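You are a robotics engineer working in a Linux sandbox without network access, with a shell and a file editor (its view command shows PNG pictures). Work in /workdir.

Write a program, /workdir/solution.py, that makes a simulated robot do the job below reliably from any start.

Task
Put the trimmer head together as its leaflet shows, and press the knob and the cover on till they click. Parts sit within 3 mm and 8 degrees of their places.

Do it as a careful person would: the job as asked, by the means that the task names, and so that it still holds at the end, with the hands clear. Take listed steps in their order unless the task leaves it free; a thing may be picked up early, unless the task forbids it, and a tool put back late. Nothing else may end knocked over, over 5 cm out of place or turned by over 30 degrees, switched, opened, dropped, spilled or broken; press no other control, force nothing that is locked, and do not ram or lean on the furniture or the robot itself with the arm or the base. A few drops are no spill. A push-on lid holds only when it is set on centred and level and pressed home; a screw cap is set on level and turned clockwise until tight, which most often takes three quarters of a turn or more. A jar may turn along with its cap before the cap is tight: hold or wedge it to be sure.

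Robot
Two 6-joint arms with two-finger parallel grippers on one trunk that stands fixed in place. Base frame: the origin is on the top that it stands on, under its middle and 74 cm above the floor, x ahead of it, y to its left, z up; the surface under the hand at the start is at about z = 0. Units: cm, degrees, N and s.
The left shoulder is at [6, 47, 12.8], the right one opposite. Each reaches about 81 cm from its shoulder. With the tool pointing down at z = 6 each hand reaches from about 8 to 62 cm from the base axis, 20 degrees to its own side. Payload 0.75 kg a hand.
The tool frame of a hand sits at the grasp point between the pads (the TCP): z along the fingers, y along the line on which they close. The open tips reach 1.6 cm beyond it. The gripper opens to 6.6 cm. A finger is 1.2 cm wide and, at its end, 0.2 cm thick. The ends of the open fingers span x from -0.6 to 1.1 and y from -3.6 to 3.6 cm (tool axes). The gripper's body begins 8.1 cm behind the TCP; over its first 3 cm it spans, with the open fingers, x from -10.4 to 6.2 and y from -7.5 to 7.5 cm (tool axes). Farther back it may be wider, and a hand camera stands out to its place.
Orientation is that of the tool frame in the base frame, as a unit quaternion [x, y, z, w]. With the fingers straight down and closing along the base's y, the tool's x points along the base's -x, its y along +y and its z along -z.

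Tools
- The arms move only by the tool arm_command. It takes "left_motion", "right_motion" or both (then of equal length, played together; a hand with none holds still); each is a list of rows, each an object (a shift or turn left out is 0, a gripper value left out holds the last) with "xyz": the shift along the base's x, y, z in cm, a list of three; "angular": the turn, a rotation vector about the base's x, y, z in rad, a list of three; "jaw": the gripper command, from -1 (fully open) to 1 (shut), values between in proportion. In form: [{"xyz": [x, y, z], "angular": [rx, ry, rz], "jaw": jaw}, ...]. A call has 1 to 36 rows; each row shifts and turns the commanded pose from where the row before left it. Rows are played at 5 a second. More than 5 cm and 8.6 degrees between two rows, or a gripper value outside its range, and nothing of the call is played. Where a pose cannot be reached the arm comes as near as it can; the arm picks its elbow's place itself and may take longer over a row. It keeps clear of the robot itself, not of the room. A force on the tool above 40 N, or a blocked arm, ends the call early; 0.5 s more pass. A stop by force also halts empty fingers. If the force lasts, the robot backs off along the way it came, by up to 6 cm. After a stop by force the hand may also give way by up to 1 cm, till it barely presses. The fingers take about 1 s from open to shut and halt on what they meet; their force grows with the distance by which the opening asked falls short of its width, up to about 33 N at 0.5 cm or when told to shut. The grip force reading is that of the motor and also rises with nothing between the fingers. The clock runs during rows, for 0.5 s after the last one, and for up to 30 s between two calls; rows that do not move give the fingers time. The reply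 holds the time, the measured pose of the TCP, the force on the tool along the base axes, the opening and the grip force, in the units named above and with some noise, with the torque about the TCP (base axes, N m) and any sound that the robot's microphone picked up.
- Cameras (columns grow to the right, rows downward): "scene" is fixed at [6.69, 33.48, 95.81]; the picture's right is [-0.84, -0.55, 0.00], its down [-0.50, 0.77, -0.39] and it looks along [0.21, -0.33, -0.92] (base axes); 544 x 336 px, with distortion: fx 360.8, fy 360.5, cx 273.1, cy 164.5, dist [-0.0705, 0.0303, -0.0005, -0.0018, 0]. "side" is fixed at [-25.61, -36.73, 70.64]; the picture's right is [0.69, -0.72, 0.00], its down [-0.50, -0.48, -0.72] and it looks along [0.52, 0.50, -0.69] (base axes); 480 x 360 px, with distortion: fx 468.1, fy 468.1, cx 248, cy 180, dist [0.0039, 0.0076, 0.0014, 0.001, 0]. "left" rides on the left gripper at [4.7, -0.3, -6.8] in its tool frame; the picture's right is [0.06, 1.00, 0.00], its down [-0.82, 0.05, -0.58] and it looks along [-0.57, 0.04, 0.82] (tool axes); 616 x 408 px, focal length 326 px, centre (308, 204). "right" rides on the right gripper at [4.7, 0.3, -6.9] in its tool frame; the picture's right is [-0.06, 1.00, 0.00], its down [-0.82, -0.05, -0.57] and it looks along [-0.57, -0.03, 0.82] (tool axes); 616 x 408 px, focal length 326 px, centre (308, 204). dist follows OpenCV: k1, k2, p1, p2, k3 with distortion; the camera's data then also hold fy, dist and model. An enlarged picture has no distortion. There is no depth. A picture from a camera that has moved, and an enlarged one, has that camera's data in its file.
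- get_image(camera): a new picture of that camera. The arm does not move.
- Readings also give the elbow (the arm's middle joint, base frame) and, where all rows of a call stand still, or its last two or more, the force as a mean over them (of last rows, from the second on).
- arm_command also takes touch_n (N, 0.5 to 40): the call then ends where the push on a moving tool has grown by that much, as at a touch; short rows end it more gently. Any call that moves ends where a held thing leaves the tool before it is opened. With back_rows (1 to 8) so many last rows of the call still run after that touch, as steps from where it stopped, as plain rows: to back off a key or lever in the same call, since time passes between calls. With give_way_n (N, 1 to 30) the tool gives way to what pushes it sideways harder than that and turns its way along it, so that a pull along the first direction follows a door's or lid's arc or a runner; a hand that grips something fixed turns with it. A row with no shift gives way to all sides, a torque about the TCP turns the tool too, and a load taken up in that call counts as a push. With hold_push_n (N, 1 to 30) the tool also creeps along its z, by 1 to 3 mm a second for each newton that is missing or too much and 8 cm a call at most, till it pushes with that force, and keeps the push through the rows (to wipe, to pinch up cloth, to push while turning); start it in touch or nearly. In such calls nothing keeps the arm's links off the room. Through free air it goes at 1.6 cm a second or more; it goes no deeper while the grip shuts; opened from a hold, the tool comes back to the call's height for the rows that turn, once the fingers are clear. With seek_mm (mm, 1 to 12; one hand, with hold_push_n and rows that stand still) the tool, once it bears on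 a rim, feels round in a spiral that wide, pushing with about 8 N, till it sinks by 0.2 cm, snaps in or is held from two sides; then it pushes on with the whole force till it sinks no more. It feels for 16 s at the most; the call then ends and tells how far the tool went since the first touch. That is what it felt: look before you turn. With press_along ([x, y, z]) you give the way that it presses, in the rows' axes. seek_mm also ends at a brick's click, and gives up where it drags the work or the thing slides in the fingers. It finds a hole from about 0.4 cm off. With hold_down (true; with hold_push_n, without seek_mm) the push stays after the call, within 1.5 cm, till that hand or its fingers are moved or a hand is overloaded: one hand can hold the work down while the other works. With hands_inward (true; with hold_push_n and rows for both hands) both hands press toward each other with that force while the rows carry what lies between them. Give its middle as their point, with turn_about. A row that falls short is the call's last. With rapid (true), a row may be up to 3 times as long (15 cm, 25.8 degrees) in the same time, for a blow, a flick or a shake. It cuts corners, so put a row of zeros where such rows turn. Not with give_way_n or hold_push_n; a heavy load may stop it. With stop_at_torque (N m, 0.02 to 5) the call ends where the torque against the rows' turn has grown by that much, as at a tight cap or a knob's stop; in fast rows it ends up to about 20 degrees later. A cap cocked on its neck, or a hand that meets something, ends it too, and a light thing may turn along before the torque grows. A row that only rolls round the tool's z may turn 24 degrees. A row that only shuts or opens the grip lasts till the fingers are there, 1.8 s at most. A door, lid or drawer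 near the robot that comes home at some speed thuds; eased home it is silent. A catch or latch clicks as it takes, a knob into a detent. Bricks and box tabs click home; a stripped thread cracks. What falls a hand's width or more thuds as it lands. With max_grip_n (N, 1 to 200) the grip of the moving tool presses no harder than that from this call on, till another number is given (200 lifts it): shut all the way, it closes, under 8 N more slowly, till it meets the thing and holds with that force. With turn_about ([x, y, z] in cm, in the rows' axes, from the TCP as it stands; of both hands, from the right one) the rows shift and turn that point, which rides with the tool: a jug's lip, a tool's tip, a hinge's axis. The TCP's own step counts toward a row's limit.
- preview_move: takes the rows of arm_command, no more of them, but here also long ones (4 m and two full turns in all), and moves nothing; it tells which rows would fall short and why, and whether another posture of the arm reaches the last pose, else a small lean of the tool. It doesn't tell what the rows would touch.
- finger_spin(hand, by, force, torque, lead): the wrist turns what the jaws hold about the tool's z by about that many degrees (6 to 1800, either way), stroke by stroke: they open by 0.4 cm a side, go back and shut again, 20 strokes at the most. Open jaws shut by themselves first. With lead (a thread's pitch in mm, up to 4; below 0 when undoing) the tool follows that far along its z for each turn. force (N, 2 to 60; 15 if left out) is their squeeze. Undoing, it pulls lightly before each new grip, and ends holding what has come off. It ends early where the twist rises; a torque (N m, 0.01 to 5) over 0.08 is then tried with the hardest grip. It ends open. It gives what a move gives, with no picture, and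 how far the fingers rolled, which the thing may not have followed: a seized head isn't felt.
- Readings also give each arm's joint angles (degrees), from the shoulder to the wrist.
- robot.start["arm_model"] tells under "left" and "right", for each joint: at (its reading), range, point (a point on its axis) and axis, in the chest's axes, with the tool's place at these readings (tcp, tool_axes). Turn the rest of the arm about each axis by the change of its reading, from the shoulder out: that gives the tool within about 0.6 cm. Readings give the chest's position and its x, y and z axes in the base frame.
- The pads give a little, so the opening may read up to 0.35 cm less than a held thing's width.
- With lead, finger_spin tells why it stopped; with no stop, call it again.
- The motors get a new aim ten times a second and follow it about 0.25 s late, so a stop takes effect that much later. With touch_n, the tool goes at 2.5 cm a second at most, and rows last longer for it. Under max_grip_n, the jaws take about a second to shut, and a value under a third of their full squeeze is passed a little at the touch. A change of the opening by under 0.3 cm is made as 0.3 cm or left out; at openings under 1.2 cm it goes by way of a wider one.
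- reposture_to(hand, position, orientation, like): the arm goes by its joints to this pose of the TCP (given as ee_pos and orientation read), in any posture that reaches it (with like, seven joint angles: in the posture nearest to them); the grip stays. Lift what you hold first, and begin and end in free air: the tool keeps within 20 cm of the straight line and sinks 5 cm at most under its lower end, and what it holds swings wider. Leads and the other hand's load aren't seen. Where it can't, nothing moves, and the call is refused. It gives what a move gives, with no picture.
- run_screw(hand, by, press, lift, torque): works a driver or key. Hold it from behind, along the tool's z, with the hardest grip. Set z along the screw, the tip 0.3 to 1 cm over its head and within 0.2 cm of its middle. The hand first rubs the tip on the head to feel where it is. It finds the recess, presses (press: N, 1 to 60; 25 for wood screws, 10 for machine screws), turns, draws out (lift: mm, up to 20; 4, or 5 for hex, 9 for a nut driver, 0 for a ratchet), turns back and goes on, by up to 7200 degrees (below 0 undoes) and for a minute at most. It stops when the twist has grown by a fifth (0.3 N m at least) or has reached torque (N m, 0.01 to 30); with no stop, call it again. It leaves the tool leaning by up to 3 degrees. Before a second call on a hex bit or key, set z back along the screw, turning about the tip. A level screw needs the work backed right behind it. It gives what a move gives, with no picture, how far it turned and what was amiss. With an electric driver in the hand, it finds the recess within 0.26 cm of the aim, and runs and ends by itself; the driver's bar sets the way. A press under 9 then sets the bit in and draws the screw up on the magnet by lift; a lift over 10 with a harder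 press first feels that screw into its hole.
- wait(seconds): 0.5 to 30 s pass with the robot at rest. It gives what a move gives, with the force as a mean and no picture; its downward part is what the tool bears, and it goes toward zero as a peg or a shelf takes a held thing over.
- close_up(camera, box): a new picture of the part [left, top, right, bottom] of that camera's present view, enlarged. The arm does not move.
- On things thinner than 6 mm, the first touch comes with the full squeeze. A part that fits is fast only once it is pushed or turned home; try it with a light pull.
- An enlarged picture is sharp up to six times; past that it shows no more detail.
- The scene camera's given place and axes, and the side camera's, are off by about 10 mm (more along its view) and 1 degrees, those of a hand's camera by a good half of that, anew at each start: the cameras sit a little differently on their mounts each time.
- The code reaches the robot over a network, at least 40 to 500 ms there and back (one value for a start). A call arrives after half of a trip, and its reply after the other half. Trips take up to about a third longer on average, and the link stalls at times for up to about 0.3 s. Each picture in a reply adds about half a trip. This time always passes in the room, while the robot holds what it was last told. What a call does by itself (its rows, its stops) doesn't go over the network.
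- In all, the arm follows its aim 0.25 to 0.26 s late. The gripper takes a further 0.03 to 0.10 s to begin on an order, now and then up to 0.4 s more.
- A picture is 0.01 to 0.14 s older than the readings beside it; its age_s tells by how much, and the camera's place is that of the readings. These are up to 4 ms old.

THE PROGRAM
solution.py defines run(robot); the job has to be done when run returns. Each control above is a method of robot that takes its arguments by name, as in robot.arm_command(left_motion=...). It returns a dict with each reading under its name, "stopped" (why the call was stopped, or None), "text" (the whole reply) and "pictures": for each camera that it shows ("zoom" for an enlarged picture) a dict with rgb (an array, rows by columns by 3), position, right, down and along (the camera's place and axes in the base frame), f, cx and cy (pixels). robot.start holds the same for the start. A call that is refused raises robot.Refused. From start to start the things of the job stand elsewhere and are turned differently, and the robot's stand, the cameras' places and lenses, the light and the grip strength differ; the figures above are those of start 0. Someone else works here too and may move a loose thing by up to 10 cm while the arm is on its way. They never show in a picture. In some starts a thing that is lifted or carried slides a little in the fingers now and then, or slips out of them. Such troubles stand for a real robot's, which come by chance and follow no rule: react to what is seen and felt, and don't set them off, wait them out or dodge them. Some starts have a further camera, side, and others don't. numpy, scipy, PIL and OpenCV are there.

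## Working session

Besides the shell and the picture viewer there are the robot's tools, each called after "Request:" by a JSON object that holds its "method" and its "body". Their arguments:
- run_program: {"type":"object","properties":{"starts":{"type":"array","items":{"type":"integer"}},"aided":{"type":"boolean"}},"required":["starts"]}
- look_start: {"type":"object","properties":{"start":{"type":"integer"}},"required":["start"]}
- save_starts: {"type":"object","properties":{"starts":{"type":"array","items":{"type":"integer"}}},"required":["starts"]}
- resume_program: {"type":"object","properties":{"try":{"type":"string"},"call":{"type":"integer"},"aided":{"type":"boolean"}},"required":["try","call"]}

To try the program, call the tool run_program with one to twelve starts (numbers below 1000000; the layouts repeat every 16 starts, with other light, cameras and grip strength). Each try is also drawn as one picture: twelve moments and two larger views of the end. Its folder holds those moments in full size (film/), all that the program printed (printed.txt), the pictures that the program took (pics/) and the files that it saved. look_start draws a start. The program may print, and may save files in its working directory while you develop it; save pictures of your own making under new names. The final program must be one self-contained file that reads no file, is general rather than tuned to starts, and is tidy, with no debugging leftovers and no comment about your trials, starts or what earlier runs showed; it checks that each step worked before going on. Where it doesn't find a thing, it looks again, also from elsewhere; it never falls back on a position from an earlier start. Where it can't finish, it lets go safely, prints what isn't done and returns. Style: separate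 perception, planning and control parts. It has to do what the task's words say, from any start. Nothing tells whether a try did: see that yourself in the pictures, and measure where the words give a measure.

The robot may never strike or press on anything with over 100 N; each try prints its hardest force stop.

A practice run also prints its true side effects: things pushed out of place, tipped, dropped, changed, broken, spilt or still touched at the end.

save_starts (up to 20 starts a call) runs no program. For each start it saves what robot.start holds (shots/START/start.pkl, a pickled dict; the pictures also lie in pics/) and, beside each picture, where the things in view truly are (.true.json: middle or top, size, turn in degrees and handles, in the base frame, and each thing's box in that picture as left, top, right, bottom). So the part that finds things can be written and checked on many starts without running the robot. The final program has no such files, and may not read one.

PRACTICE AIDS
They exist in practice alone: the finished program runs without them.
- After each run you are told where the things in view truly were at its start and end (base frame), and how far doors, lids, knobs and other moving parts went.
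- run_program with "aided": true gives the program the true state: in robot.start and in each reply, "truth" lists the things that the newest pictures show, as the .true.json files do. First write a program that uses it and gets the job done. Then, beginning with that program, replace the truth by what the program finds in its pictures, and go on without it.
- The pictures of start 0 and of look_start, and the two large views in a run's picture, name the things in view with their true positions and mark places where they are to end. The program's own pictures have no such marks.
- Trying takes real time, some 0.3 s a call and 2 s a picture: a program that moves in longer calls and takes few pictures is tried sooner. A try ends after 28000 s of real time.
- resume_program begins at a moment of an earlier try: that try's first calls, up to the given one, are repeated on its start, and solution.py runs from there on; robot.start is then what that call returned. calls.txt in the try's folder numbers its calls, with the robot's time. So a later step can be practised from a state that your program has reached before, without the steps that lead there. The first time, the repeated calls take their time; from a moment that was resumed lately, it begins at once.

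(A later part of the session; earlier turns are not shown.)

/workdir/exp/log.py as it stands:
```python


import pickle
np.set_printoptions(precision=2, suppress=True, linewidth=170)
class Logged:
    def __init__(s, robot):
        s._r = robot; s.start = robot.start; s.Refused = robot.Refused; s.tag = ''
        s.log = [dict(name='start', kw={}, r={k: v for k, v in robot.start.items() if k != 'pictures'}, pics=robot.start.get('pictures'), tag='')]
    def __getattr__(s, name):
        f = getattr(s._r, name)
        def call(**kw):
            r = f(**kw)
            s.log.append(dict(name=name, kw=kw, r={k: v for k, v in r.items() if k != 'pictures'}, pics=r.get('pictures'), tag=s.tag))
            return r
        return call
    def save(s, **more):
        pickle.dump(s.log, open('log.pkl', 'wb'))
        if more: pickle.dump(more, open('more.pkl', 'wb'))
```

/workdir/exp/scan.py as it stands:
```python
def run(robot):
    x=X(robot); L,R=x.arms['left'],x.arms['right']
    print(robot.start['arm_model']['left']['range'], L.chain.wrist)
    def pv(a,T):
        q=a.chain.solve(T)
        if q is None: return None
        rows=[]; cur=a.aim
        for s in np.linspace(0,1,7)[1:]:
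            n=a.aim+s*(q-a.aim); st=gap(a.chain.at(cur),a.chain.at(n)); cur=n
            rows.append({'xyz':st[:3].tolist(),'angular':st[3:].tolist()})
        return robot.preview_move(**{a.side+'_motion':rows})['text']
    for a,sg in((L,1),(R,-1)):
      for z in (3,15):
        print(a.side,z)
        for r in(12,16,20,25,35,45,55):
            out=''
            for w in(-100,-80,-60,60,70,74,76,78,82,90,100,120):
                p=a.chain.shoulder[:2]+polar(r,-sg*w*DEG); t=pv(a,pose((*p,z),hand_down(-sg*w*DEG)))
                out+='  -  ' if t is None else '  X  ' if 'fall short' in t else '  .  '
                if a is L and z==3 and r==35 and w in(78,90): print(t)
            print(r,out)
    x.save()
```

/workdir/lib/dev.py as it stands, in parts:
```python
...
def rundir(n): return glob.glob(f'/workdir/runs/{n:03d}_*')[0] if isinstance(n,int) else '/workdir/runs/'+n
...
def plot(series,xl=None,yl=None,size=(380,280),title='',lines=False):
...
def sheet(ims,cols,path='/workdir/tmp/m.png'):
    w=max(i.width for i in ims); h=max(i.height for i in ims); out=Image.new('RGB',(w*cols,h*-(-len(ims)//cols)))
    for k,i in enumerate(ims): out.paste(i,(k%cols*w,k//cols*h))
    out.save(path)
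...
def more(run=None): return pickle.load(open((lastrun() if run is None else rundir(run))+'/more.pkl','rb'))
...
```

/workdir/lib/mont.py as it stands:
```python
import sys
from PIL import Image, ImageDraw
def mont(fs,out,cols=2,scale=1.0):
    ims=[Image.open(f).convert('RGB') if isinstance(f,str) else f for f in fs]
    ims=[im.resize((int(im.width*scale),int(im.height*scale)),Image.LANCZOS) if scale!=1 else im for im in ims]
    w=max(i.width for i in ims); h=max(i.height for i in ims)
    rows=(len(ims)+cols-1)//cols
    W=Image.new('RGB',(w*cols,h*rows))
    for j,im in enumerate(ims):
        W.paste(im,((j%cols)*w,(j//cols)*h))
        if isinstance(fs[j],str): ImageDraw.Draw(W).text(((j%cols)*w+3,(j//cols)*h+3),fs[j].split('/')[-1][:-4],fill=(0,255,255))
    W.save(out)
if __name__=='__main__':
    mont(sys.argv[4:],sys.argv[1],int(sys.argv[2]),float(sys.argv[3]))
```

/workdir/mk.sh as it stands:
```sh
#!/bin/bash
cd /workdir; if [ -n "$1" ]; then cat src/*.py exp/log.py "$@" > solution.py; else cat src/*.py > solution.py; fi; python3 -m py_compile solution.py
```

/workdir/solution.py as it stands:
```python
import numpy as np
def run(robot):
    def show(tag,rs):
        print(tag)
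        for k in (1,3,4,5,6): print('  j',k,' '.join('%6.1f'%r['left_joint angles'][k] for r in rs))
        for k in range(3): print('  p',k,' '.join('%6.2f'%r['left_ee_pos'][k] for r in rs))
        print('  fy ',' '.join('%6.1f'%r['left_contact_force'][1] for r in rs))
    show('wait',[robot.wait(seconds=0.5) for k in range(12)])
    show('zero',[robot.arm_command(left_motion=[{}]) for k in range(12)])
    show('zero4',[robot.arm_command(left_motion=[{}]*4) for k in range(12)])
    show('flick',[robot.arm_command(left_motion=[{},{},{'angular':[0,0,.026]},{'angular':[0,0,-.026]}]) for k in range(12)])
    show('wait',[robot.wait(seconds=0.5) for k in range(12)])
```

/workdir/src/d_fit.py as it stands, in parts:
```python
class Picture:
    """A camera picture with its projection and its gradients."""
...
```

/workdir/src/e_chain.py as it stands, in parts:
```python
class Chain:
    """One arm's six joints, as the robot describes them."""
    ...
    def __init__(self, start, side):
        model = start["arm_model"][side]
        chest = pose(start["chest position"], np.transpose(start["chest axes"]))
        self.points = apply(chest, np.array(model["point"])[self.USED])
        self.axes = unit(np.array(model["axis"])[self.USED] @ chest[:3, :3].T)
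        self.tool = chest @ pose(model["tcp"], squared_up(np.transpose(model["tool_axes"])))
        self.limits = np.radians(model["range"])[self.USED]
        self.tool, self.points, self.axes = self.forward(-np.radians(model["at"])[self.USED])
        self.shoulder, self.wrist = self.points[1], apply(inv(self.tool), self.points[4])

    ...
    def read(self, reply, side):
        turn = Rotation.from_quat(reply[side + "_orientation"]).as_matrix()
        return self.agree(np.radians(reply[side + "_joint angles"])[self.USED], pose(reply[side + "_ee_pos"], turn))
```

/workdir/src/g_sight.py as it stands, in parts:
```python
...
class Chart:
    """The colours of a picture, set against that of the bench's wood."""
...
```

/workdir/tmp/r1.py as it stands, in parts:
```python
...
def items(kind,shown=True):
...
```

```bash
cd /workdir && cat exp/pulse.py exp/settle.py; cat runs/023_start8/printed.txt | head -20; ls runs
```

```text
def run(robot):
    robot=Logged(robot); side='right'; C=Chain(robot.start,side); S=dict(aim=C.read(robot.start,side))
    def play(qs):
        rows=[]
        for q in qs:
            g=gap(C.at(S['aim']),C.at(q)); S['aim']=q; rows.append(dict(xyz=g[:3].tolist(),angular=g[3:].tolist()))
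        r=robot.arm_command(**{side+'_motion':rows}); S['q']=C.read(r,side); out.append((S['aim'],S['q'])); return S['q']
    band=np.radians([.33,.85,-.28,.2,.22,.15]); rng=np.random.default_rng(0); out=[]; E=np.eye(6)*DEG
    goal=C.solve(pose((32,-4,12),rot(UP*1.0)@np.diag([-1.,1,-1]))); a=S['aim']
    play([a+(goal-a)*k/20 for k in range(1,21)])
    def centre():
        play([goal+band*a*s for a in np.linspace(2.2,0.5,8) for s in(1,1,-1,-1)]+[goal]); return play([goal]*2)
    for roll in(1.5,4):
        for j,st in((4,.06),(3,.06),(1,.12),(2,.08)):
            centre()
            for k in list(range(12))+list(range(12,-12,-1))[:18]:
                q=goal+E[j]*st*k; play([q+E[5]*roll,q])
    robot.save(out=out)
def run(robot):
    robot=Logged(robot); rng=np.random.default_rng(0); out=[]
    for side,sg in(('right',-1),('left',1)):
        A=Arm(robot,side); home=A.tool
        for k in range(14):
            while True:
                T=pose((rng.uniform(18,42),sg*rng.uniform(0,35),13),hand_down(rng.uniform(-3,3))); q=A.calibration.angles(T)
                if q is not None and q[0]<1.28 and q[2]>0.5 and abs(q[5])<2.8 and norm(T[:2,3]-A.chain.shoulder[:2])>25: break
            A.go(T); m0=A.miss(T,TIP); n=len(robot.log); ok=A.settle(T); n=len(robot.log)-n; m1=A.miss(T,TIP)
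            T2=pose((0,0,-3))@T; A.go(T2,0.6); m2=A.miss(T2,TIP); n2=len(robot.log); ok2=A.settle(T2); n2=len(robot.log)-n2
            T3=pose((0,0,-0.5))@T2; A.go(T3,0.3); m3=A.miss(T3,TIP)
            print(side[0],'r %.0f'%norm(T[:2,3]-A.chain.shoulder[:2]),m0,n,ok,m1,'down',m2,n2,ok2,m3,'rot',gap(A.tool,T3)[3:]/DEG,'bias',A.bias/DEG)
        A.go(pose((30,sg*47,25),hand_down(0)))
    robot.save()
wait
  j 1   53.4   53.3   53.3   53.3   53.3   53.3   53.3   53.3   53.2   53.2   53.2   53.2
  j 3   35.8   35.8   35.9   35.9   35.9   35.9   35.9   36.0   36.0   36.0   36.0   36.0
  j 4   -5.4   -5.4   -5.4   -5.4   -5.4   -5.4   -5.4   -5.4   -5.4   -5.4   -5.4   -5.4
  j 5   90.3   90.3   90.3   90.3   90.3   90.3   90.3   90.3   90.3   90.3   90.3   90.3
  j 6   68.7   68.7   68.7   68.7   68.7   68.7   68.7   68.7   68.7   68.7   68.7   68.7
  p 0  32.77  32.77  32.77  32.78  32.78  32.78  32.78  32.79  32.79  32.79  32.79  32.79
  p 1  -4.27  -4.26  -4.25  -4.25  -4.24  -4.23  -4.23  -4.22  -4.22  -4.21  -4.21  -4.23
  p 2   6.50   6.50   6.50   6.50   6.50   6.51   6.51   6.51   6.52   6.52   6.53   6.51
  fy   -12.6  -12.0  -10.3  -11.0  -10.3   -8.8   -9.0   -8.5   -7.5   -6.6   -7.5   -7.2
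zero
  j 1   53.2   53.2   53.2   53.2   53.2   53.2   53.1   53.1   53.1   53.1   53.1   53.1
  j 3   36.0   36.0   36.1   36.1   36.1   36.1   36.1   36.1   36.1   36.1   36.1   36.1
  j 4   -5.4   -5.4   -5.4   -5.4   -5.4   -5.4   -5.4   -5.4   -5.4   -5.4   -5.4   -5.4
  j 5   90.2   90.2   90.2   90.2   90.2   90.2   90.2   90.2   90.2   90.2   90.2   90.2
  j 6   68.7   68.7   68.7   68.6   68.6   68.6   68.6   68.6   68.6   68.6   68.6   68.6
  p 0  32.79  32.79  32.79  32.80  32.80  32.80  32.80  32.80  32.81  32.81  32.81  32.81
  p 1  -4.23  -4.23  -4.23  -4.22  -4.22  -4.22  -4.22  -4.22  -4.22  -4.21  -4.21  -4.21
  p 2   6.52   6.52   6.52   6.53   6.53   6.54   6.54   6.55   6.55   6.55   6.56   6.56
  fy    -7.0   -6.4   -5.5   -4.3   -5.0   -5.1   -4.4   -4.2   -4.2   -5.1   -3.4   -3.5
002_start9
003_start0
004_start0
005_start0
006_start0
007_start0
008_start0
009_start0
010_start0
010_start14
010_start8
011_start7
012_start7
013_start7
014_start8
015_start0
016_start4
017_start4
018_start8
019_start8
021_start8
022_start8
023_start8
```

```bash
cd /workdir && python3 - <<'E'
import pickle
st=pickle.load(open('shots/8/start.pkl','rb'))
d={k:st[k] for k in('arm_model','chest position','chest axes')}
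open('exp/tiny.py','w').write('MODEL='+repr(d)+'''
def run(robot):
    C=Chain(MODEL,'left'); out={}
    def cmd(rows):
        r=robot.arm_command(left_motion=rows); q=C.read(r,'left'); return np.r_[q/DEG,C.at(q)[:3,3],r['left_contact_force']]
    cmd([{'xyz':[0,0,.5]}]*6); r=cmd([{}]*4)
    def series(tag,rows,n=16): out[tag]=np.array([cmd(rows(k)) for k in range(n)])
    for ax in (0,1,2):
        e=np.eye(3)[ax]
        series('step%d'%ax,lambda k:[{'xyz':(e*0.03*(1 if k<14 else -1)).tolist()},{}],28)
    for a in (0.004,0.01,0.026):
        series('flick%.3f'%a,lambda k:[{'angular':[0,0,a]},{'angular':[0,0,-a]}],12)
    series('flick rest',lambda k:[{'angular':[0,0,.026]},{'angular':[0,0,-.026]},{},{},{},{}],12)
    series('flick slow',lambda k:[{'angular':[0,0,.0065]}]*4+[{'angular':[0,0,-.0065]}]*4,12)
    pickle.dump(out,open('more.pkl','wb'))
''')
E
./mk.sh exp/tiny.py
```

```text
(no output)
```

Request:
{"method": "resume_program", "body": {"try": "022_start8", "call": 147, "aided": true}}

```text
start 8: the program ran to its end; ended at 466 s after 146 calls; force stops 0; side effects: th eyelet1 is still touched; picture: runs/024_start8/film.png
truly, at the start (base frame, cm): trimmer head housing middle [32.0, 1.1, 1.9], turned 97.0 degrees; line eyelet middle [33.3, 29.2, 0.9], turned -65.0 degrees; line eyelet middle [24.3, 12.2, 0.9], turned -119.0 degrees; drive hub middle [21.5, -1.9, 1.1], turned -45.0 degrees; bump spring middle [21.5, 4.9, 1.3], turned -169.0 degrees; wound spool middle [42.1, 17.5, 2.2], turned 107.0 degrees; bump knob middle [27.1, -15.0, 1.4], turned -81.0 degrees; spool cover middle [39.9, -14.0, 1.3], turned 111.0 degrees; trimmer head leaflet middle [61.6, -4.5, 13.3], turned -85.0 degrees
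truly, at the end (base frame, cm): trimmer head housing middle [31.9, 1.2, 1.9], turned 97.0 degrees; line eyelet middle [31.3, 6.0, 2.9], turned -84.0 degrees; line eyelet middle [32.6, -3.6, 8.2], turned -83.0 degrees; drive hub middle [21.5, -1.9, 1.1], turned -45.0 degrees; bump spring middle [21.5, 4.9, 1.3], turned -169.0 degrees; wound spool middle [42.1, 17.5, 2.2], turned 107.0 degrees; bump knob middle [27.1, -15.0, 1.4], turned -81.0 degrees; spool cover middle [39.9, -14.0, 1.3], turned 111.0 degrees; trimmer head leaflet middle [61.6, -4.5, 13.3], turned -85.0 degrees
```

```bash
cd /workdir && cat > tmp/t.py <<'E'
exec(open('lib/dev.py').read())
M=more(); ims=[]
for tag,A in M.items():
    x=np.arange(len(A))
    ims.append(plot([(x,A[:,k]-A[0,k]) for k in range(6)],title=tag+' joints r g b o p k',lines=True,size=(380,230)))
    ims.append(plot([(x,A[:,k]-A[0,k]) for k in range(6,9)],title=tag+' xyz',lines=True,size=(380,230)))
sheet(ims,4)
E
python3 tmp/t.py
```

```text
(no output)
```

View /workdir/tmp/m.png

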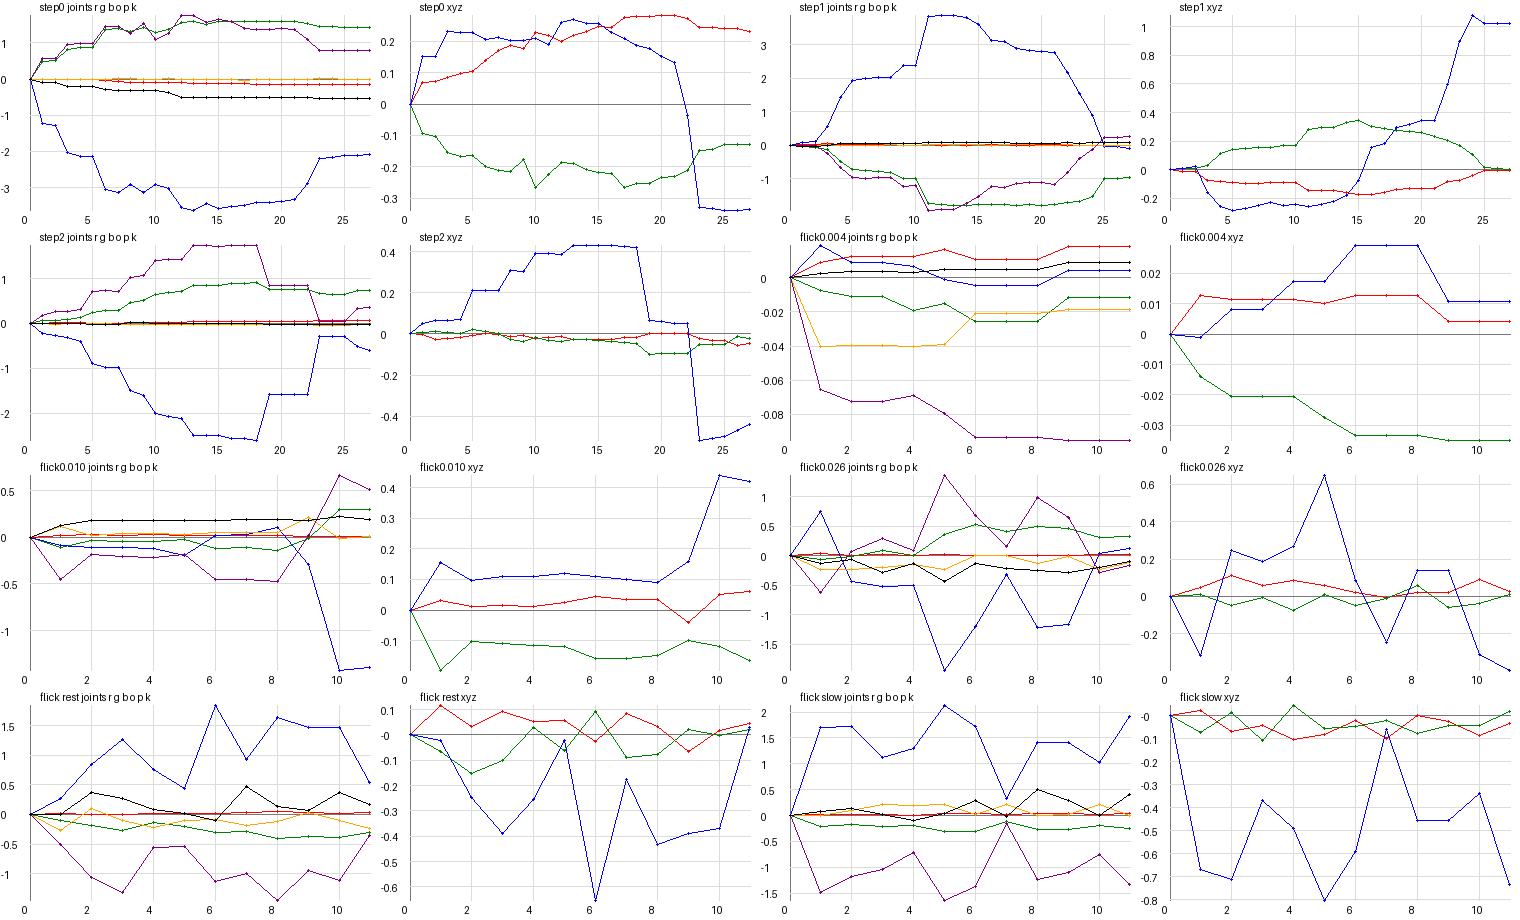

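```bash
cd /workdir && sed -n '311,458p' runs/022_start8/notes.txt | cut -c1-140 | grep -v "HELD\|STEA" | awk 'NR<70 || NR>95'
```

```text
[225]     r 7r tip [32.08  1.52  2.09] w2.51 [4.0, 5.4, 7.2]  part [32.07  1.49  1.41] t0.7 y13.2 
[226]     r 7r tip [32.08  1.58  2.07] w2.51 [3.8, 7.6, 8.4]  part [32.06  1.55  1.39] t0.7 y16.1 
[227]     r 7r tip [32.05  1.56  2.08] w2.51 [-3.1, -6.6, 1.1]  part [32.04  1.52  1.41] t0.6 y19.4 
[228]     r 7r tip [32.06  1.58  2.08] w2.51 [-1.6, 0.8, 3.5]  part [32.05  1.54  1.4 ] t0.7 y22.3 
[229]     r 7r tip [32.04  1.58  2.05] w2.53 [5.1, 10.5, 6.6]  part [32.04  1.54  1.37] t0.8 y25.3 
[230]     r 7r tip [32.01  1.58  2.03] w2.51 [-4.5, -5.2, 4.1]  part [32.01  1.54  1.35] t0.8 y28.2 
[231]     r 7r tip [31.99  1.61  2.  ] w2.51 [2.8, 6.0, 7.4]  part [31.99  1.57  1.32] t0.8 y31.3 
[232]     r 7r tip [31.95  1.6   1.97] w2.51 [-5.0, -7.4, 3.4]  part [31.96  1.56  1.29] t0.6 y34.3 
[233]     r 7r tip [31.97  1.62  1.96] w2.51 [0.1, 1.7, 3.2]  part [31.98  1.58  1.29] t0.6 y37.5 
[234]     r 7r tip [31.94  1.59  1.97] w2.51 [0.0, 1.2, 2.7]  part [31.94  1.55  1.29] t0.6 y40.4 
[235]     r 7r tip [31.97  1.6   1.94] w2.51 [2.8, 5.6, 5.4]  part [31.98  1.56  1.27] t0.6 y43.4 
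[236]     r 7r tip [31.94  1.58  1.91] w2.51 [3.5, 7.1, 5.4]  part [31.96  1.54  1.23] t0.5 y46.5 
[237]     r 7r tip [31.96  1.59  1.9 ] w2.51 [4.0, 7.2, 3.9]  part [31.98  1.55  1.22] t0.6 y49.1 
[238]     r 7r tip [31.97  1.62  1.9 ] w2.51 [2.9, 7.4, 5.9]  part [31.99  1.58  1.22] t0.6 y52.1 
[239]     r 7r tip [31.95  1.57  1.91] w2.51 [-5.2, -10.7, 1.7]  part [31.97  1.53  1.24] t0.4 y55.6 
[240]     r 7r tip [31.96  1.58  1.91] w2.51 [-2.9, -5.2, 2.1]  part [31.98  1.54  1.23] t0.5 y58.2 
[241]     r 7r tip [31.9   1.47  1.9 ] w2.51 [-7.3, -12.7, 0.0]  part [31.92  1.43  1.22] t0.3 y61.5 
[242]     r 7r tip [31.97  1.55  1.89] w2.51 [-4.4, -9.0, 2.2]  part [32.    1.52  1.21] t0.5 y64.6 
[243]     r 7r tip [31.95  1.44  1.93] w2.51 [-6.9, -12.1, 0.0]  part [31.97  1.4   1.25] t0.2 y67.4 
[244]     r 7r tip [31.99  1.54  1.89] w2.51 [0.2, 0.2, 3.6]  part [32.02  1.5   1.21] t0.5 y70.4 
[245]     r 5r tip [32.07  1.62  2.57] w2.51 [-2.6, -0.8, -3.0]  part [32.1   1.59  1.9 ] t0.4 y70.1 
[246]     r 14r tip [32.14  1.45  3.22] w2.51 [-6.2, -10.0, -0.7]  part [32.12  1.41  2.54] t0.6 y4.1 
[247]     r 4r tip [31.96  1.38  3.33] w2.51 [-7.9, -14.0, -0.8]  part [31.93  1.35  2.65] t0.5 y4.4 
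[248]     r 4r tip [32.07  1.49  3.34] w2.51 [-5.1, -7.8, -0.7]  part [32.05  1.45  2.66] t0.6 y4.3 
[249]     r 4r tip [32.1   1.54  3.33] w2.51 [0.1, 0.1, 0.9]  part [32.07  1.51  2.65] t0.7 y4.4 
[250]     r 4r tip [32.18  1.61  3.23] w2.51 [3.2, 6.6, 1.6]  part [32.16  1.58  2.55] t1.0 y4.6 
[251]     r 4r tip [32.05  1.44  3.08] w2.51 [1.2, 2.5, -0.9]  part [32.03  1.4   2.4 ] t0.6 y4.4 
[252]     r 4r tip [31.94  1.19  3.09] w2.51 [-3.0, -6.1, -1.4]  part [31.91  1.15  2.42] t0.4 y4.2 
[253]     r 4r tip [32.01  1.49  3.11] w2.51 [4.3, 8.0, 1.4]  part [31.99  1.45  2.43] t0.8 y4.6 
[254]     r 4r tip [31.91  1.32  3.1 ] w2.51 [-3.3, -4.7, -0.8]  part [31.88  1.28  2.42] t0.5 y4.5 
[256]   find#169 r housing REST 0.79 n395 at [32.31  1.18  0.03] yaw -79.1 d [ 0.37 -0.09  0.03] [0.1 0.1 3.5]
[257]     r 30r tip [32.47  1.23  2.05] w2.51 [6.5, 12.0, -1.8]  part [32.39  1.05  1.38] t0.4 y7.6 
[258]     r 4r tip [32.26  1.21  2.07] w2.51 [-2.5, -3.1, -2.3]  part [32.17  1.03  1.4 ] t0.8 y8.2 
[259]     r 4r tip [32.34  1.37  2.16] w2.51 [1.8, 3.2, -0.8]  part [32.25  1.2   1.49] t0.6 y7.6 
[260]     r 4r tip [32.37  1.3   2.18] w2.51 [1.5, 1.4, -2.4]  part [32.28  1.12  1.5 ] t0.5 y7.7 
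[261]     r 4r tip [32.41  1.35  2.19] w2.51 [3.2, 3.9, -0.9]  part [32.33  1.17  1.52] t0.3 y7.7 
[262]     r 4r tip [32.38  1.23  2.21] w2.51 [-1.4, -1.9, -1.9]  part [32.29  1.05  1.53] t0.5 y7.9 
[263]     r 4r tip [32.32  1.24  2.23] w2.51 [-1.6, -4.5, -2.8]  part [32.23  1.06  1.56] t0.6 y8.0 
[264]     r 4r tip [32.35  1.38  2.29] w2.51 [-1.0, -1.6, -2.1]  part [32.26  1.21  1.62] t0.4 y8.1 
[265]     r 4r tip [32.36  1.3   2.31] w2.51 [-3.0, -3.4, -3.4]  part [32.27  1.13  1.64] t0.4 y8.0 
[266]     r 4r tip [32.32  1.36  2.35] w2.51 [-0.8, -0.4, -0.8]  part [32.23  1.19  1.67] t0.4 y8.1 
[267]     r 4r tip [32.37  1.28  2.34] w2.51 [-3.4, -4.7, -1.0]  part [32.29  1.1   1.67] t0.5 y7.6 
[268]     r 7r tip [32.6   1.61  2.24] w2.51 [2.7, 4.0, 4.9]  part [32.52  1.44  1.56] t0.6 y8.0 
[269]     r 7r tip [32.54  1.7   2.23] w2.51 [1.0, 3.8, 1.7]  part [32.47  1.53  1.55] t0.9 y11.0 
[270]     r 7r tip [32.49  1.71  2.23] w2.51 [-0.2, 0.7, 6.1]  part [32.43  1.54  1.55] t1.0 y13.8 
[271]     r 7r tip [32.44  1.71  2.24] w2.51 [-3.3, -4.4, 3.6]  part [32.39  1.53  1.57] t0.9 y17.2 
[272]     r 7r tip [32.4   1.63  2.23] w2.51 [-5.5, -8.2, 4.4]  part [32.36  1.45  1.56] t0.8 y19.8 
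[273]     r 7r tip [32.41  1.72  2.24] w2.51 [-6.4, -7.1, 3.2]  part [32.39  1.54  1.56] t0.8 y22.9 
[274]     r 7r tip [32.35  1.65  2.21] w2.51 [-5.6, -8.3, 1.8]  part [32.33  1.47  1.54] t0.7 y25.9 
[275]     r 7r tip [32.3   1.63  2.2 ] w2.51 [-6.9, -9.3, 5.6]  part [32.29  1.44  1.53] t0.6 y28.9 
[276]     r 7r tip [32.36  1.68  2.23] w2.51 [-2.2, -1.7, 4.4]  part [32.36  1.49  1.55] t0.8 y31.6 
[277]     r 7r tip [32.35  1.7   2.22] w2.51 [-6.2, -9.2, 3.3]  part [32.36  1.51  1.54] t0.6 y34.8 
[278]     r 7r tip [32.31  1.72  2.21] w2.51 [-4.2, -4.5, 3.4]  part [32.33  1.53  1.53] t0.6 y38.1 
[279]     r 7r tip [32.28  1.68  2.21] w2.51 [-4.7, -4.5, 4.8]  part [32.31  1.5   1.53] t0.6 y40.8 
[280]     r 7r tip [32.24  1.67  2.23] w2.51 [-1.3, -0.8, 4.6]  part [32.28  1.49  1.55] t0.6 y43.9 
[281]     r 7r tip [32.42  1.67  2.23] w2.51 [-7.0, -7.2, 2.7]  part [32.48  1.49  1.55] t0.7 y47.1 
[282]     r 7r tip [32.31  1.63  2.25] w2.51 [-5.8, -7.6, 3.7]  part [32.38  1.45  1.57] t0.8 y50.1 
[283]     r 7r tip [32.39  1.66  2.24] w2.51 [-3.4, -4.0, 3.5]  part [32.46  1.49  1.56] t0.6 y52.9 
[284]     r 7r tip [32.27  1.57  2.22] w2.51 [-7.2, -8.6, 3.1]  part [32.35  1.39  1.55] t0.4 y55.9 
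[285]     r 7r tip [32.45  1.71  2.25] w2.51 [-1.1, -1.0, 2.6]  part [32.54  1.55  1.57] t0.9 y59.0 
[286]     r 7r tip [32.37  1.64  2.22] w2.51 [-4.4, -6.0, 4.1]  part [32.46  1.48  1.54] t0.6 y61.9 
[287]     r 7r tip [32.31  1.61  2.21] w2.51 [-3.3, -4.2, 4.0]  part [32.41  1.45  1.54] t0.4 y64.7 
[288]     r 7r tip [32.4   1.74  2.24] w2.51 [1.6, 3.4, 5.1]  part [32.52  1.59  1.57] t0.9 y67.9 
[289]     r 7r tip [32.28  1.65  2.23] w2.51 [-6.4, -7.6, 3.5]  part [32.4   1.5   1.56] t0.5 y70.6 
[290]     r 7r tip [32.24  1.64  2.23] w2.51 [-7.6, -9.8, 4.0]  part [32.37  1.5   1.56] t0.4 y73.8 
[291]     r 4r tip [32.56  1.76  2.94] w2.51 [2.0, 1.4, -1.0]  part [32.7   1.61  2.27] t0.8 y73.7 
[292]     r 17r tip [32.39  1.5   2.78] w2.51 [5.7, 10.8, -1.9]  part [32.31  1.33  2.1 ] t0.1 y8.1 
[293]     r 4r tip [32.49  1.35  2.78] w2.51 [-0.2, -0.9, -2.9]  part [32.41  1.18  2.1 ] t0.4 y7.7 
[295]   find#172 r housing REST 0.79 n359 at [32.29  1.14  0.04] yaw -79.0 d [-0.02 -0.03  0.04] [0.1 0.2 0.1]
[321]     r 6r tip [32.5   1.48  3.65] w3.9 [0.2, 0.6, -4.8]  
[321] CHECK right hub  cpu 49
[322]     r 12r tip [31.71  0.33 13.88] w6.59 [-8.0, -16.1, -5.4]  
[324]   find#176 r housing REST 0.77 n782 at [32.29  1.19 -0.01] yaw 100.2 d [-0.08 -0.11 -0.01] [  0.2  -0.2 179.6]
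[325]   find#177 r hub PROP 0.77 n536 at [32.3   1.17  0.38] yaw -157.8 d [ 0.   -0.03 -0.02] [0.2 0.1 0. ]
[325] TAKE right spring   cpu 55
[326]     r 8r tip [21.57  4.88 10.75] w6.59 [-1.4, -5.3, 0.0]  
[328]   find#178 r spring REST 0.76 n470 at [21.59  4.88 -0.03] yaw 178.7 d [ 0.08  0.02 -0.03] [ 0.1 -0.2 -1.7]
[329]     r 7r tip [21.57  5.07  3.75] w3.6 [0.8, 4.4, 2.7]  
[330]     r 4r tip [21.53  4.71  3.76] w3.6 [-3.2, -10.0, -3.1]  
[331]     r 4r tip [21.61  4.93  3.82] w3.6 [-3.3, -9.7, -1.8]  
[333]   find#179 r spring REST 0.73 n641 at [21.58  4.86 -0.  ] yaw 175.9 d [-0.01 -0.02 -0.  ] [ 0.1 -0.3 -2.8]
[334]     r 7r tip [21.54  4.91  1.32] w3.6 [-2.0, -3.0, 0.9]  
[336]   find#180 r spring REST 0.69 n810 at [21.53  4.78  0.04] yaw 177.4 d [-0.05 -0.08  0.04] [ 0.5 -0.4  1.5]
[337]     r 6r tip [21.56  4.96  1.28] w1.9 [-0.3, -1.9, 3.1]  
[339]   find#181 r spring REST 0.71 n763 at [21.46  4.8   0.11] yaw 179.0 d [-0.07  0.02  0.11] [ 0.2 -0.3  1.7]
[340]     r 5r tip [21.58  4.87  2.38] w1.9 [-0.7, -0.4, -4.1]  part [21.49  4.71  1.1 ] t0.5 y179.0 
[340] FIT right  cpu 56
[341]     r 12r tip [32.47  1.63  6.66] w1.9 [-0.8, -1.7, 2.4]  part [32.34  1.53  5.39] t0.7 y160.4 
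[343]   find#184 r housing REST 0.76 n406 at [32.32  1.14  0.01] yaw 100.1 d [ 0.02 -0.06  0.01] [ 0.   0.1 -0.1]
[344]     r 7r tip [32.32  1.35  4.5 ] w1.9 [2.6, 4.1, -0.3]  part [32.2   1.19  3.28] t0.1 y160.3 
[345]     r 4r tip [32.41  1.37  4.31] w1.9 [5.6, 11.1, 1.0]  part [32.3   1.21  3.09] t0.3 y160.0 
[347]   find#187 r housing REST 0.74 n467 at [32.31  1.14  0.01] yaw 100.2 d [-0.01  0.01  0.01] [0.  0.1 0. ]
[348]     r 5r tip [32.38  1.15  4.08] w1.9 [-7.1, -11.1, -0.4]  part [32.27  1.    2.86] t0.1 y160.1 
[349]     r 4r tip [32.45  1.29  4.16] w1.9 [-1.6, -0.9, -0.3]  part [32.34  1.14  2.94] t0.1 y160.2 
[350]     r 6r tip [32.54  1.27  3.7 ] w1.9 [3.3, 8.5, 2.7]  part [32.44  1.12  2.47] t0.3 y160.1 
[351]     r 7r tip [32.49  1.28  3.06] w1.9 [3.3, 7.8, 4.2]  part [32.38  1.13  1.84] t0.0 y160.1 
[353]   find#190 r housing REST 0.77 n513 at [32.31  1.16  0.03] yaw 100.2 d [-0.01  0.02  0.03] [0.  0.2 0.1]
[353] PUSH_HOME right  cpu 59
[354]     r 4r tip [32.47  1.28  3.06] w1.9 [-0.8, -0.8, 4.6]  part [32.36  1.17  1.79] t0.5 y160.6 
[355]     r 4r tip [32.51  1.24  3.06] w1.9 [1.3, 1.0, -0.5]  part [32.41  1.12  1.79] t0.1 y160.7 
[355] LET_GO right cpu 59
[356]     r 6r tip [32.58  1.21  3.08] w3.31 [-0.4, -0.4, -0.6]  
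[357]     r 6r tip [32.56  1.15  5.47] w3.31 [-2.4, -3.8, -3.8]  
[357] CHECK right spring  cpu 59
[358]     r 6r tip [31.68  0.14 13.61] w6.59 [6.0, 11.2, 1.8]  
[360]   find#191 r housing REST 0.77 n949 at [32.28  1.13 -0.01] yaw -79.8 d [-0.02 -0.03 -0.01] [  0.6  -0.  180. ]
[361]   find#192 r spring PROP 0.75 n610 at [32.57  1.21  1.4 ] yaw -20.8 d [ 0.29  0.08 -0.41] [ 0.9 -3.3 -1. ]
[361] SETBACK the spring is not in its seat
[361] RECOVER cpu 63
[362]     l 6r tip [27.41 47.11 29.71] w6.58 [-3.6, -0.6, -4.4]  
[363]     r 6r tip [31.72  0.15 16.74] w6.59 [-7.4, -14.7, -5.8]  
```

```bash
cd /workdir && sed -n '1,160p' runs/022_start8/notes.txt | awk '{print}' | grep -v "r tip" | cut -c1-75 | awk 'NR>18' | awk '/find#/{printf "%s %s %s %s (%s %s)| ", $2,$4,$5,$6,$9,$10; next}{print ""; print}' | sed 's/find#//g' | cut -c1-1500
```

```text
[52] SCAN right cpu 8
11 eyelet REST 0.42 ([20.84 -1.54)| 12 hub REST 0.77 ([21.53 -2.01)| 13 spring REST 0.41 ([21.56 -2.07)| 14 eyelet REST 0.68 ([21.56 5.2)| 15 hub REST 0.46 ([21.46 4.58)| 16 spring REST 0.79 ([21.51 4.86)| 17 eyelet REST 0.05 ([-4.26 15.53)| 18 hub REST 0.07 ([-4.55 14.72)| 19 spring REST 0.06 ([-5.29 16.05)| 20 eyelet PROP 0.07 ([-4.89 15.81)| 21 hub PROP 0.12 ([-5.3 14.81)| 22 spring PROP 0.07 ([-4.48 14.8)| 23 eyelet PROP 0.32 ([-4.5 14.84)| 24 hub PROP 0.26 ([-5.41 13.81)| 25 spring PROP 0.04 ([-5.89 15.01)| 26 eyelet REST 0.31 ([51.65 -3.74)| 27 hub REST 0.23 ([50.85 -5.69)| 28 spring REST 0.24 ([51.49 -3.83)| 29 eyelet PROP 0.35 ([50.98 -3.87)| 30 hub PROP 0.24 ([50.22 -5.39)| 31 spring PROP 0.24 ([51.74 -3.74)| 32 eyelet PROP 0.42 ([52.53 -4.25)| 33 hub PROP 0.32 ([53.41 -3.94)| 34 spring PROP 0.27 ([50.48 -3.61)| 35 eyelet REST 0.77 ([24.22 12.01)| 36 hub REST 0.31 ([23.91 11.1)| 37 spring REST 0.29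 ([24.01 11.41)| 38 spool REST 0.70 ([42. 17.37)| 
[60] SCAN right cpu 12
39 eyelet REST 0.31 ([ 52.11)| 40 hub REST 0.24 ([ 53.93)| 41 spring REST 0.25 ([ 52.73)| 42 eyelet PROP 0.52 ([ 49.7)| 43 hub PROP 0.25 ([ 53.36)| 44 spring PROP 0.24 ([ 53.57)| 45 eyelet PROP 0.51 ([ 55.17)| 46 hub PROP 0.64 ([ 54.52)| 47 spring PROP 0.24 ([ 52.81)| 48 eyelet REST 0.33 ([50.82 -9.3)| 49 hub REST 0.20 ([50.41 -9.01)| 50 spring REST 0.24 ([51.18 -9.49)| 51 eyelet PROP 0.49 ([50.97 -8.94)| 52 hub PROP 0.23 ([51.84 -8.92)| 53 spring PROP 0.25 ([51.43 -9.1)| 54 eyelet PROP 0.49 ([53.26 -9.42)| 55 hub PROP 0.35 ([52.46 -7.66)| 56 spring PROP 0.24 ([49.64 -9.14)| 57 eyelet REST 0.36 ([ 43.33)| 58 hub REST 0.28 ([ 42.49)| 59 spring REST 0.26 ([ 43.45)| 60 eyelet PROP 0.45 ([ 44.26)| 61 hub PROP 0.28 ([ 42.81)| 62 spring PROP 0.24 ([ 42.28)| 63 eyelet PROP 0.38 ([ 43.91)| 64 hub PROP 0.50 ([ 45.02)| 65 spring PROP 0.29 ([ 41.8)| 66 eyelet REST 0.34 ([ 57.02)| 67 hub REST 0.15 ([ 56.53)| 68 spring REST 0.19 ([ 54.1)| 69 eyelet PROP 0.53 ([ 50.17)| 70 hub PROP 0.18 ([ 54.21)| 71 spring PROP 0.19 ([ 54.93)| 72 eyelet PROP 0.57 ([ 49.63)| 73 hub PROP 0.67 ([ 54.67)| 74 spring PROP 0.21 ([ 55.03)| 75 knob REST 0.82 ([ 27.23)| 76 cover REST 0.84 ([ 40.01)| 
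[68] SCAN right cpu 18
77 eyelet REST 0.27 ([ 53.16)| 78 hub REST 0.32 ([ 56.57)| 79 spring REST 0.22 ([ 56.59)| 80 eyelet PROP 0.52 ([ 52.27)| 81 hub PROP 0.50 ([ 55.08)| 82 spring PROP 0.33 ([ 54.35)| 83 eyelet PROP 0.47 ([ 54.6)| 84 hub PROP 0.76 ([ 55.31)| 85 spring PROP 0.23 ([ 52.6)| 86 eyelet REST 0.38 ([62.75 -2.42)| 87 hub REST 0.19 ([65.08 -3.7)| 88 spring REST 0.22 ([61.64 -4.33)| 89 eyelet PROP 0.42 ([61.1 -3.26)| 90 hub PROP 0.24 ([61.72 -6.06)| 91 spring PROP 0.25 ([63.31 -3.73)| 92 eyelet PROP 0.41 ([62.6 -5.11)| 93 hub PROP 0.37 ([67.4 -1.2)| 94 spring PROP 0.25 ([62.11 -4.02)| 95 eyelet REST 0.38 ([62.7 -2.49)| 96 hub REST 0.27 ([58.95 -4.09)| 97 spring REST 0.26 ([59.13 -4.09)| 98 eyelet PROP 0.38 ([59.34 -3.92)| 99 hub PROP 0.35 ([58.34 -4.4)| 100 spring PROP 0.27 ([58.48 -4.48)| 101 eyelet PROP 0.36 ([60.01 -4.82)| 102 hub PROP 0.43 ([58.46 -2.9)| 103 spring PROP 0.25 ([58.37 -5.)| 104 eyelet REST 0.18 ([ 72.37)| 105 hub REST 0.16 ([ 73.08)| 106 spring REST 0.14 ([ 73.25)| 107 eyelet PROP 0.53 ([ 69.33)| 108 hub PROP 0.22 ([ 70.8)| 109 spring PROP 0.17 ([ 72.68)| 110 eyelet PROP 0.42 ([ 70.36)| 111 hub PROP 0.63 ([ 72.42)| 112 spring PROP 0.17 ([ 69.48)| 113 eyelet REST 0.44 ([57.98 -1.83)| 114 hub REST 0.29 ([58.68 -2.08)| 115 spring REST 0.22 ([59.06 -2.11)| 116 eyelet PROP 0.45 ([56.76 -3.02)| 117 hub PROP 0.32 ([57.94 -2.57)| 118 spring PROP 0.26 ([57.96 -2.6)| 119 eyelet PROP 0.49 ([55.13 -1.85)| 120 hub PROP 0.46 ([59.81 -2.74)| 121 spring PROP 0.29 ([60.49 -0.81)| 
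[75] SCAN right cpu 25

[77] SCAN right cpu 26

[80] SCAN left cpu 26
122 eyelet REST 0.76 ([33.17 29.16)| 123 hub REST 0.23 ([32.77 29.77)| 124 spring REST 0.29 ([33.22 29.05)| 
```

```bash
cd /workdir && cat > tmp/t.py <<'E'
exec(open('lib/dev.py').read())
L=pickle.load(open(rundir(22)+'/log.pkl','rb'))
ims=[]
for e in L[:8]:
    if e['name']=='get_image' and e['kw']['camera'] in('scene','side'):
        p=Picture(list(e['pics'].values())[0]); c=Chart(p,p.told)
        ims+= [Image.fromarray(p.rgb),Image.fromarray(np.uint8(np.dstack([c.masks['white'],c.masks['metal'],c.masks['black']])*255))]
for s in (1,3,5,6,11,12,13,21):
    st=pickle.load(open(f'shots/{s}/start.pkl','rb')); p=Picture(st['pictures']['scene']); c=Chart(p,p.told)
    ims+= [Image.fromarray(p.rgb),Image.fromarray(np.uint8(np.dstack([c.masks['white'],c.masks['metal'],c.masks['black']])*255))]
sheet([i.resize((int(i.width*.8),int(i.height*.8))) for i in ims[:20]],4)
E
python3 tmp/t.py
```

```text
(no output)
```

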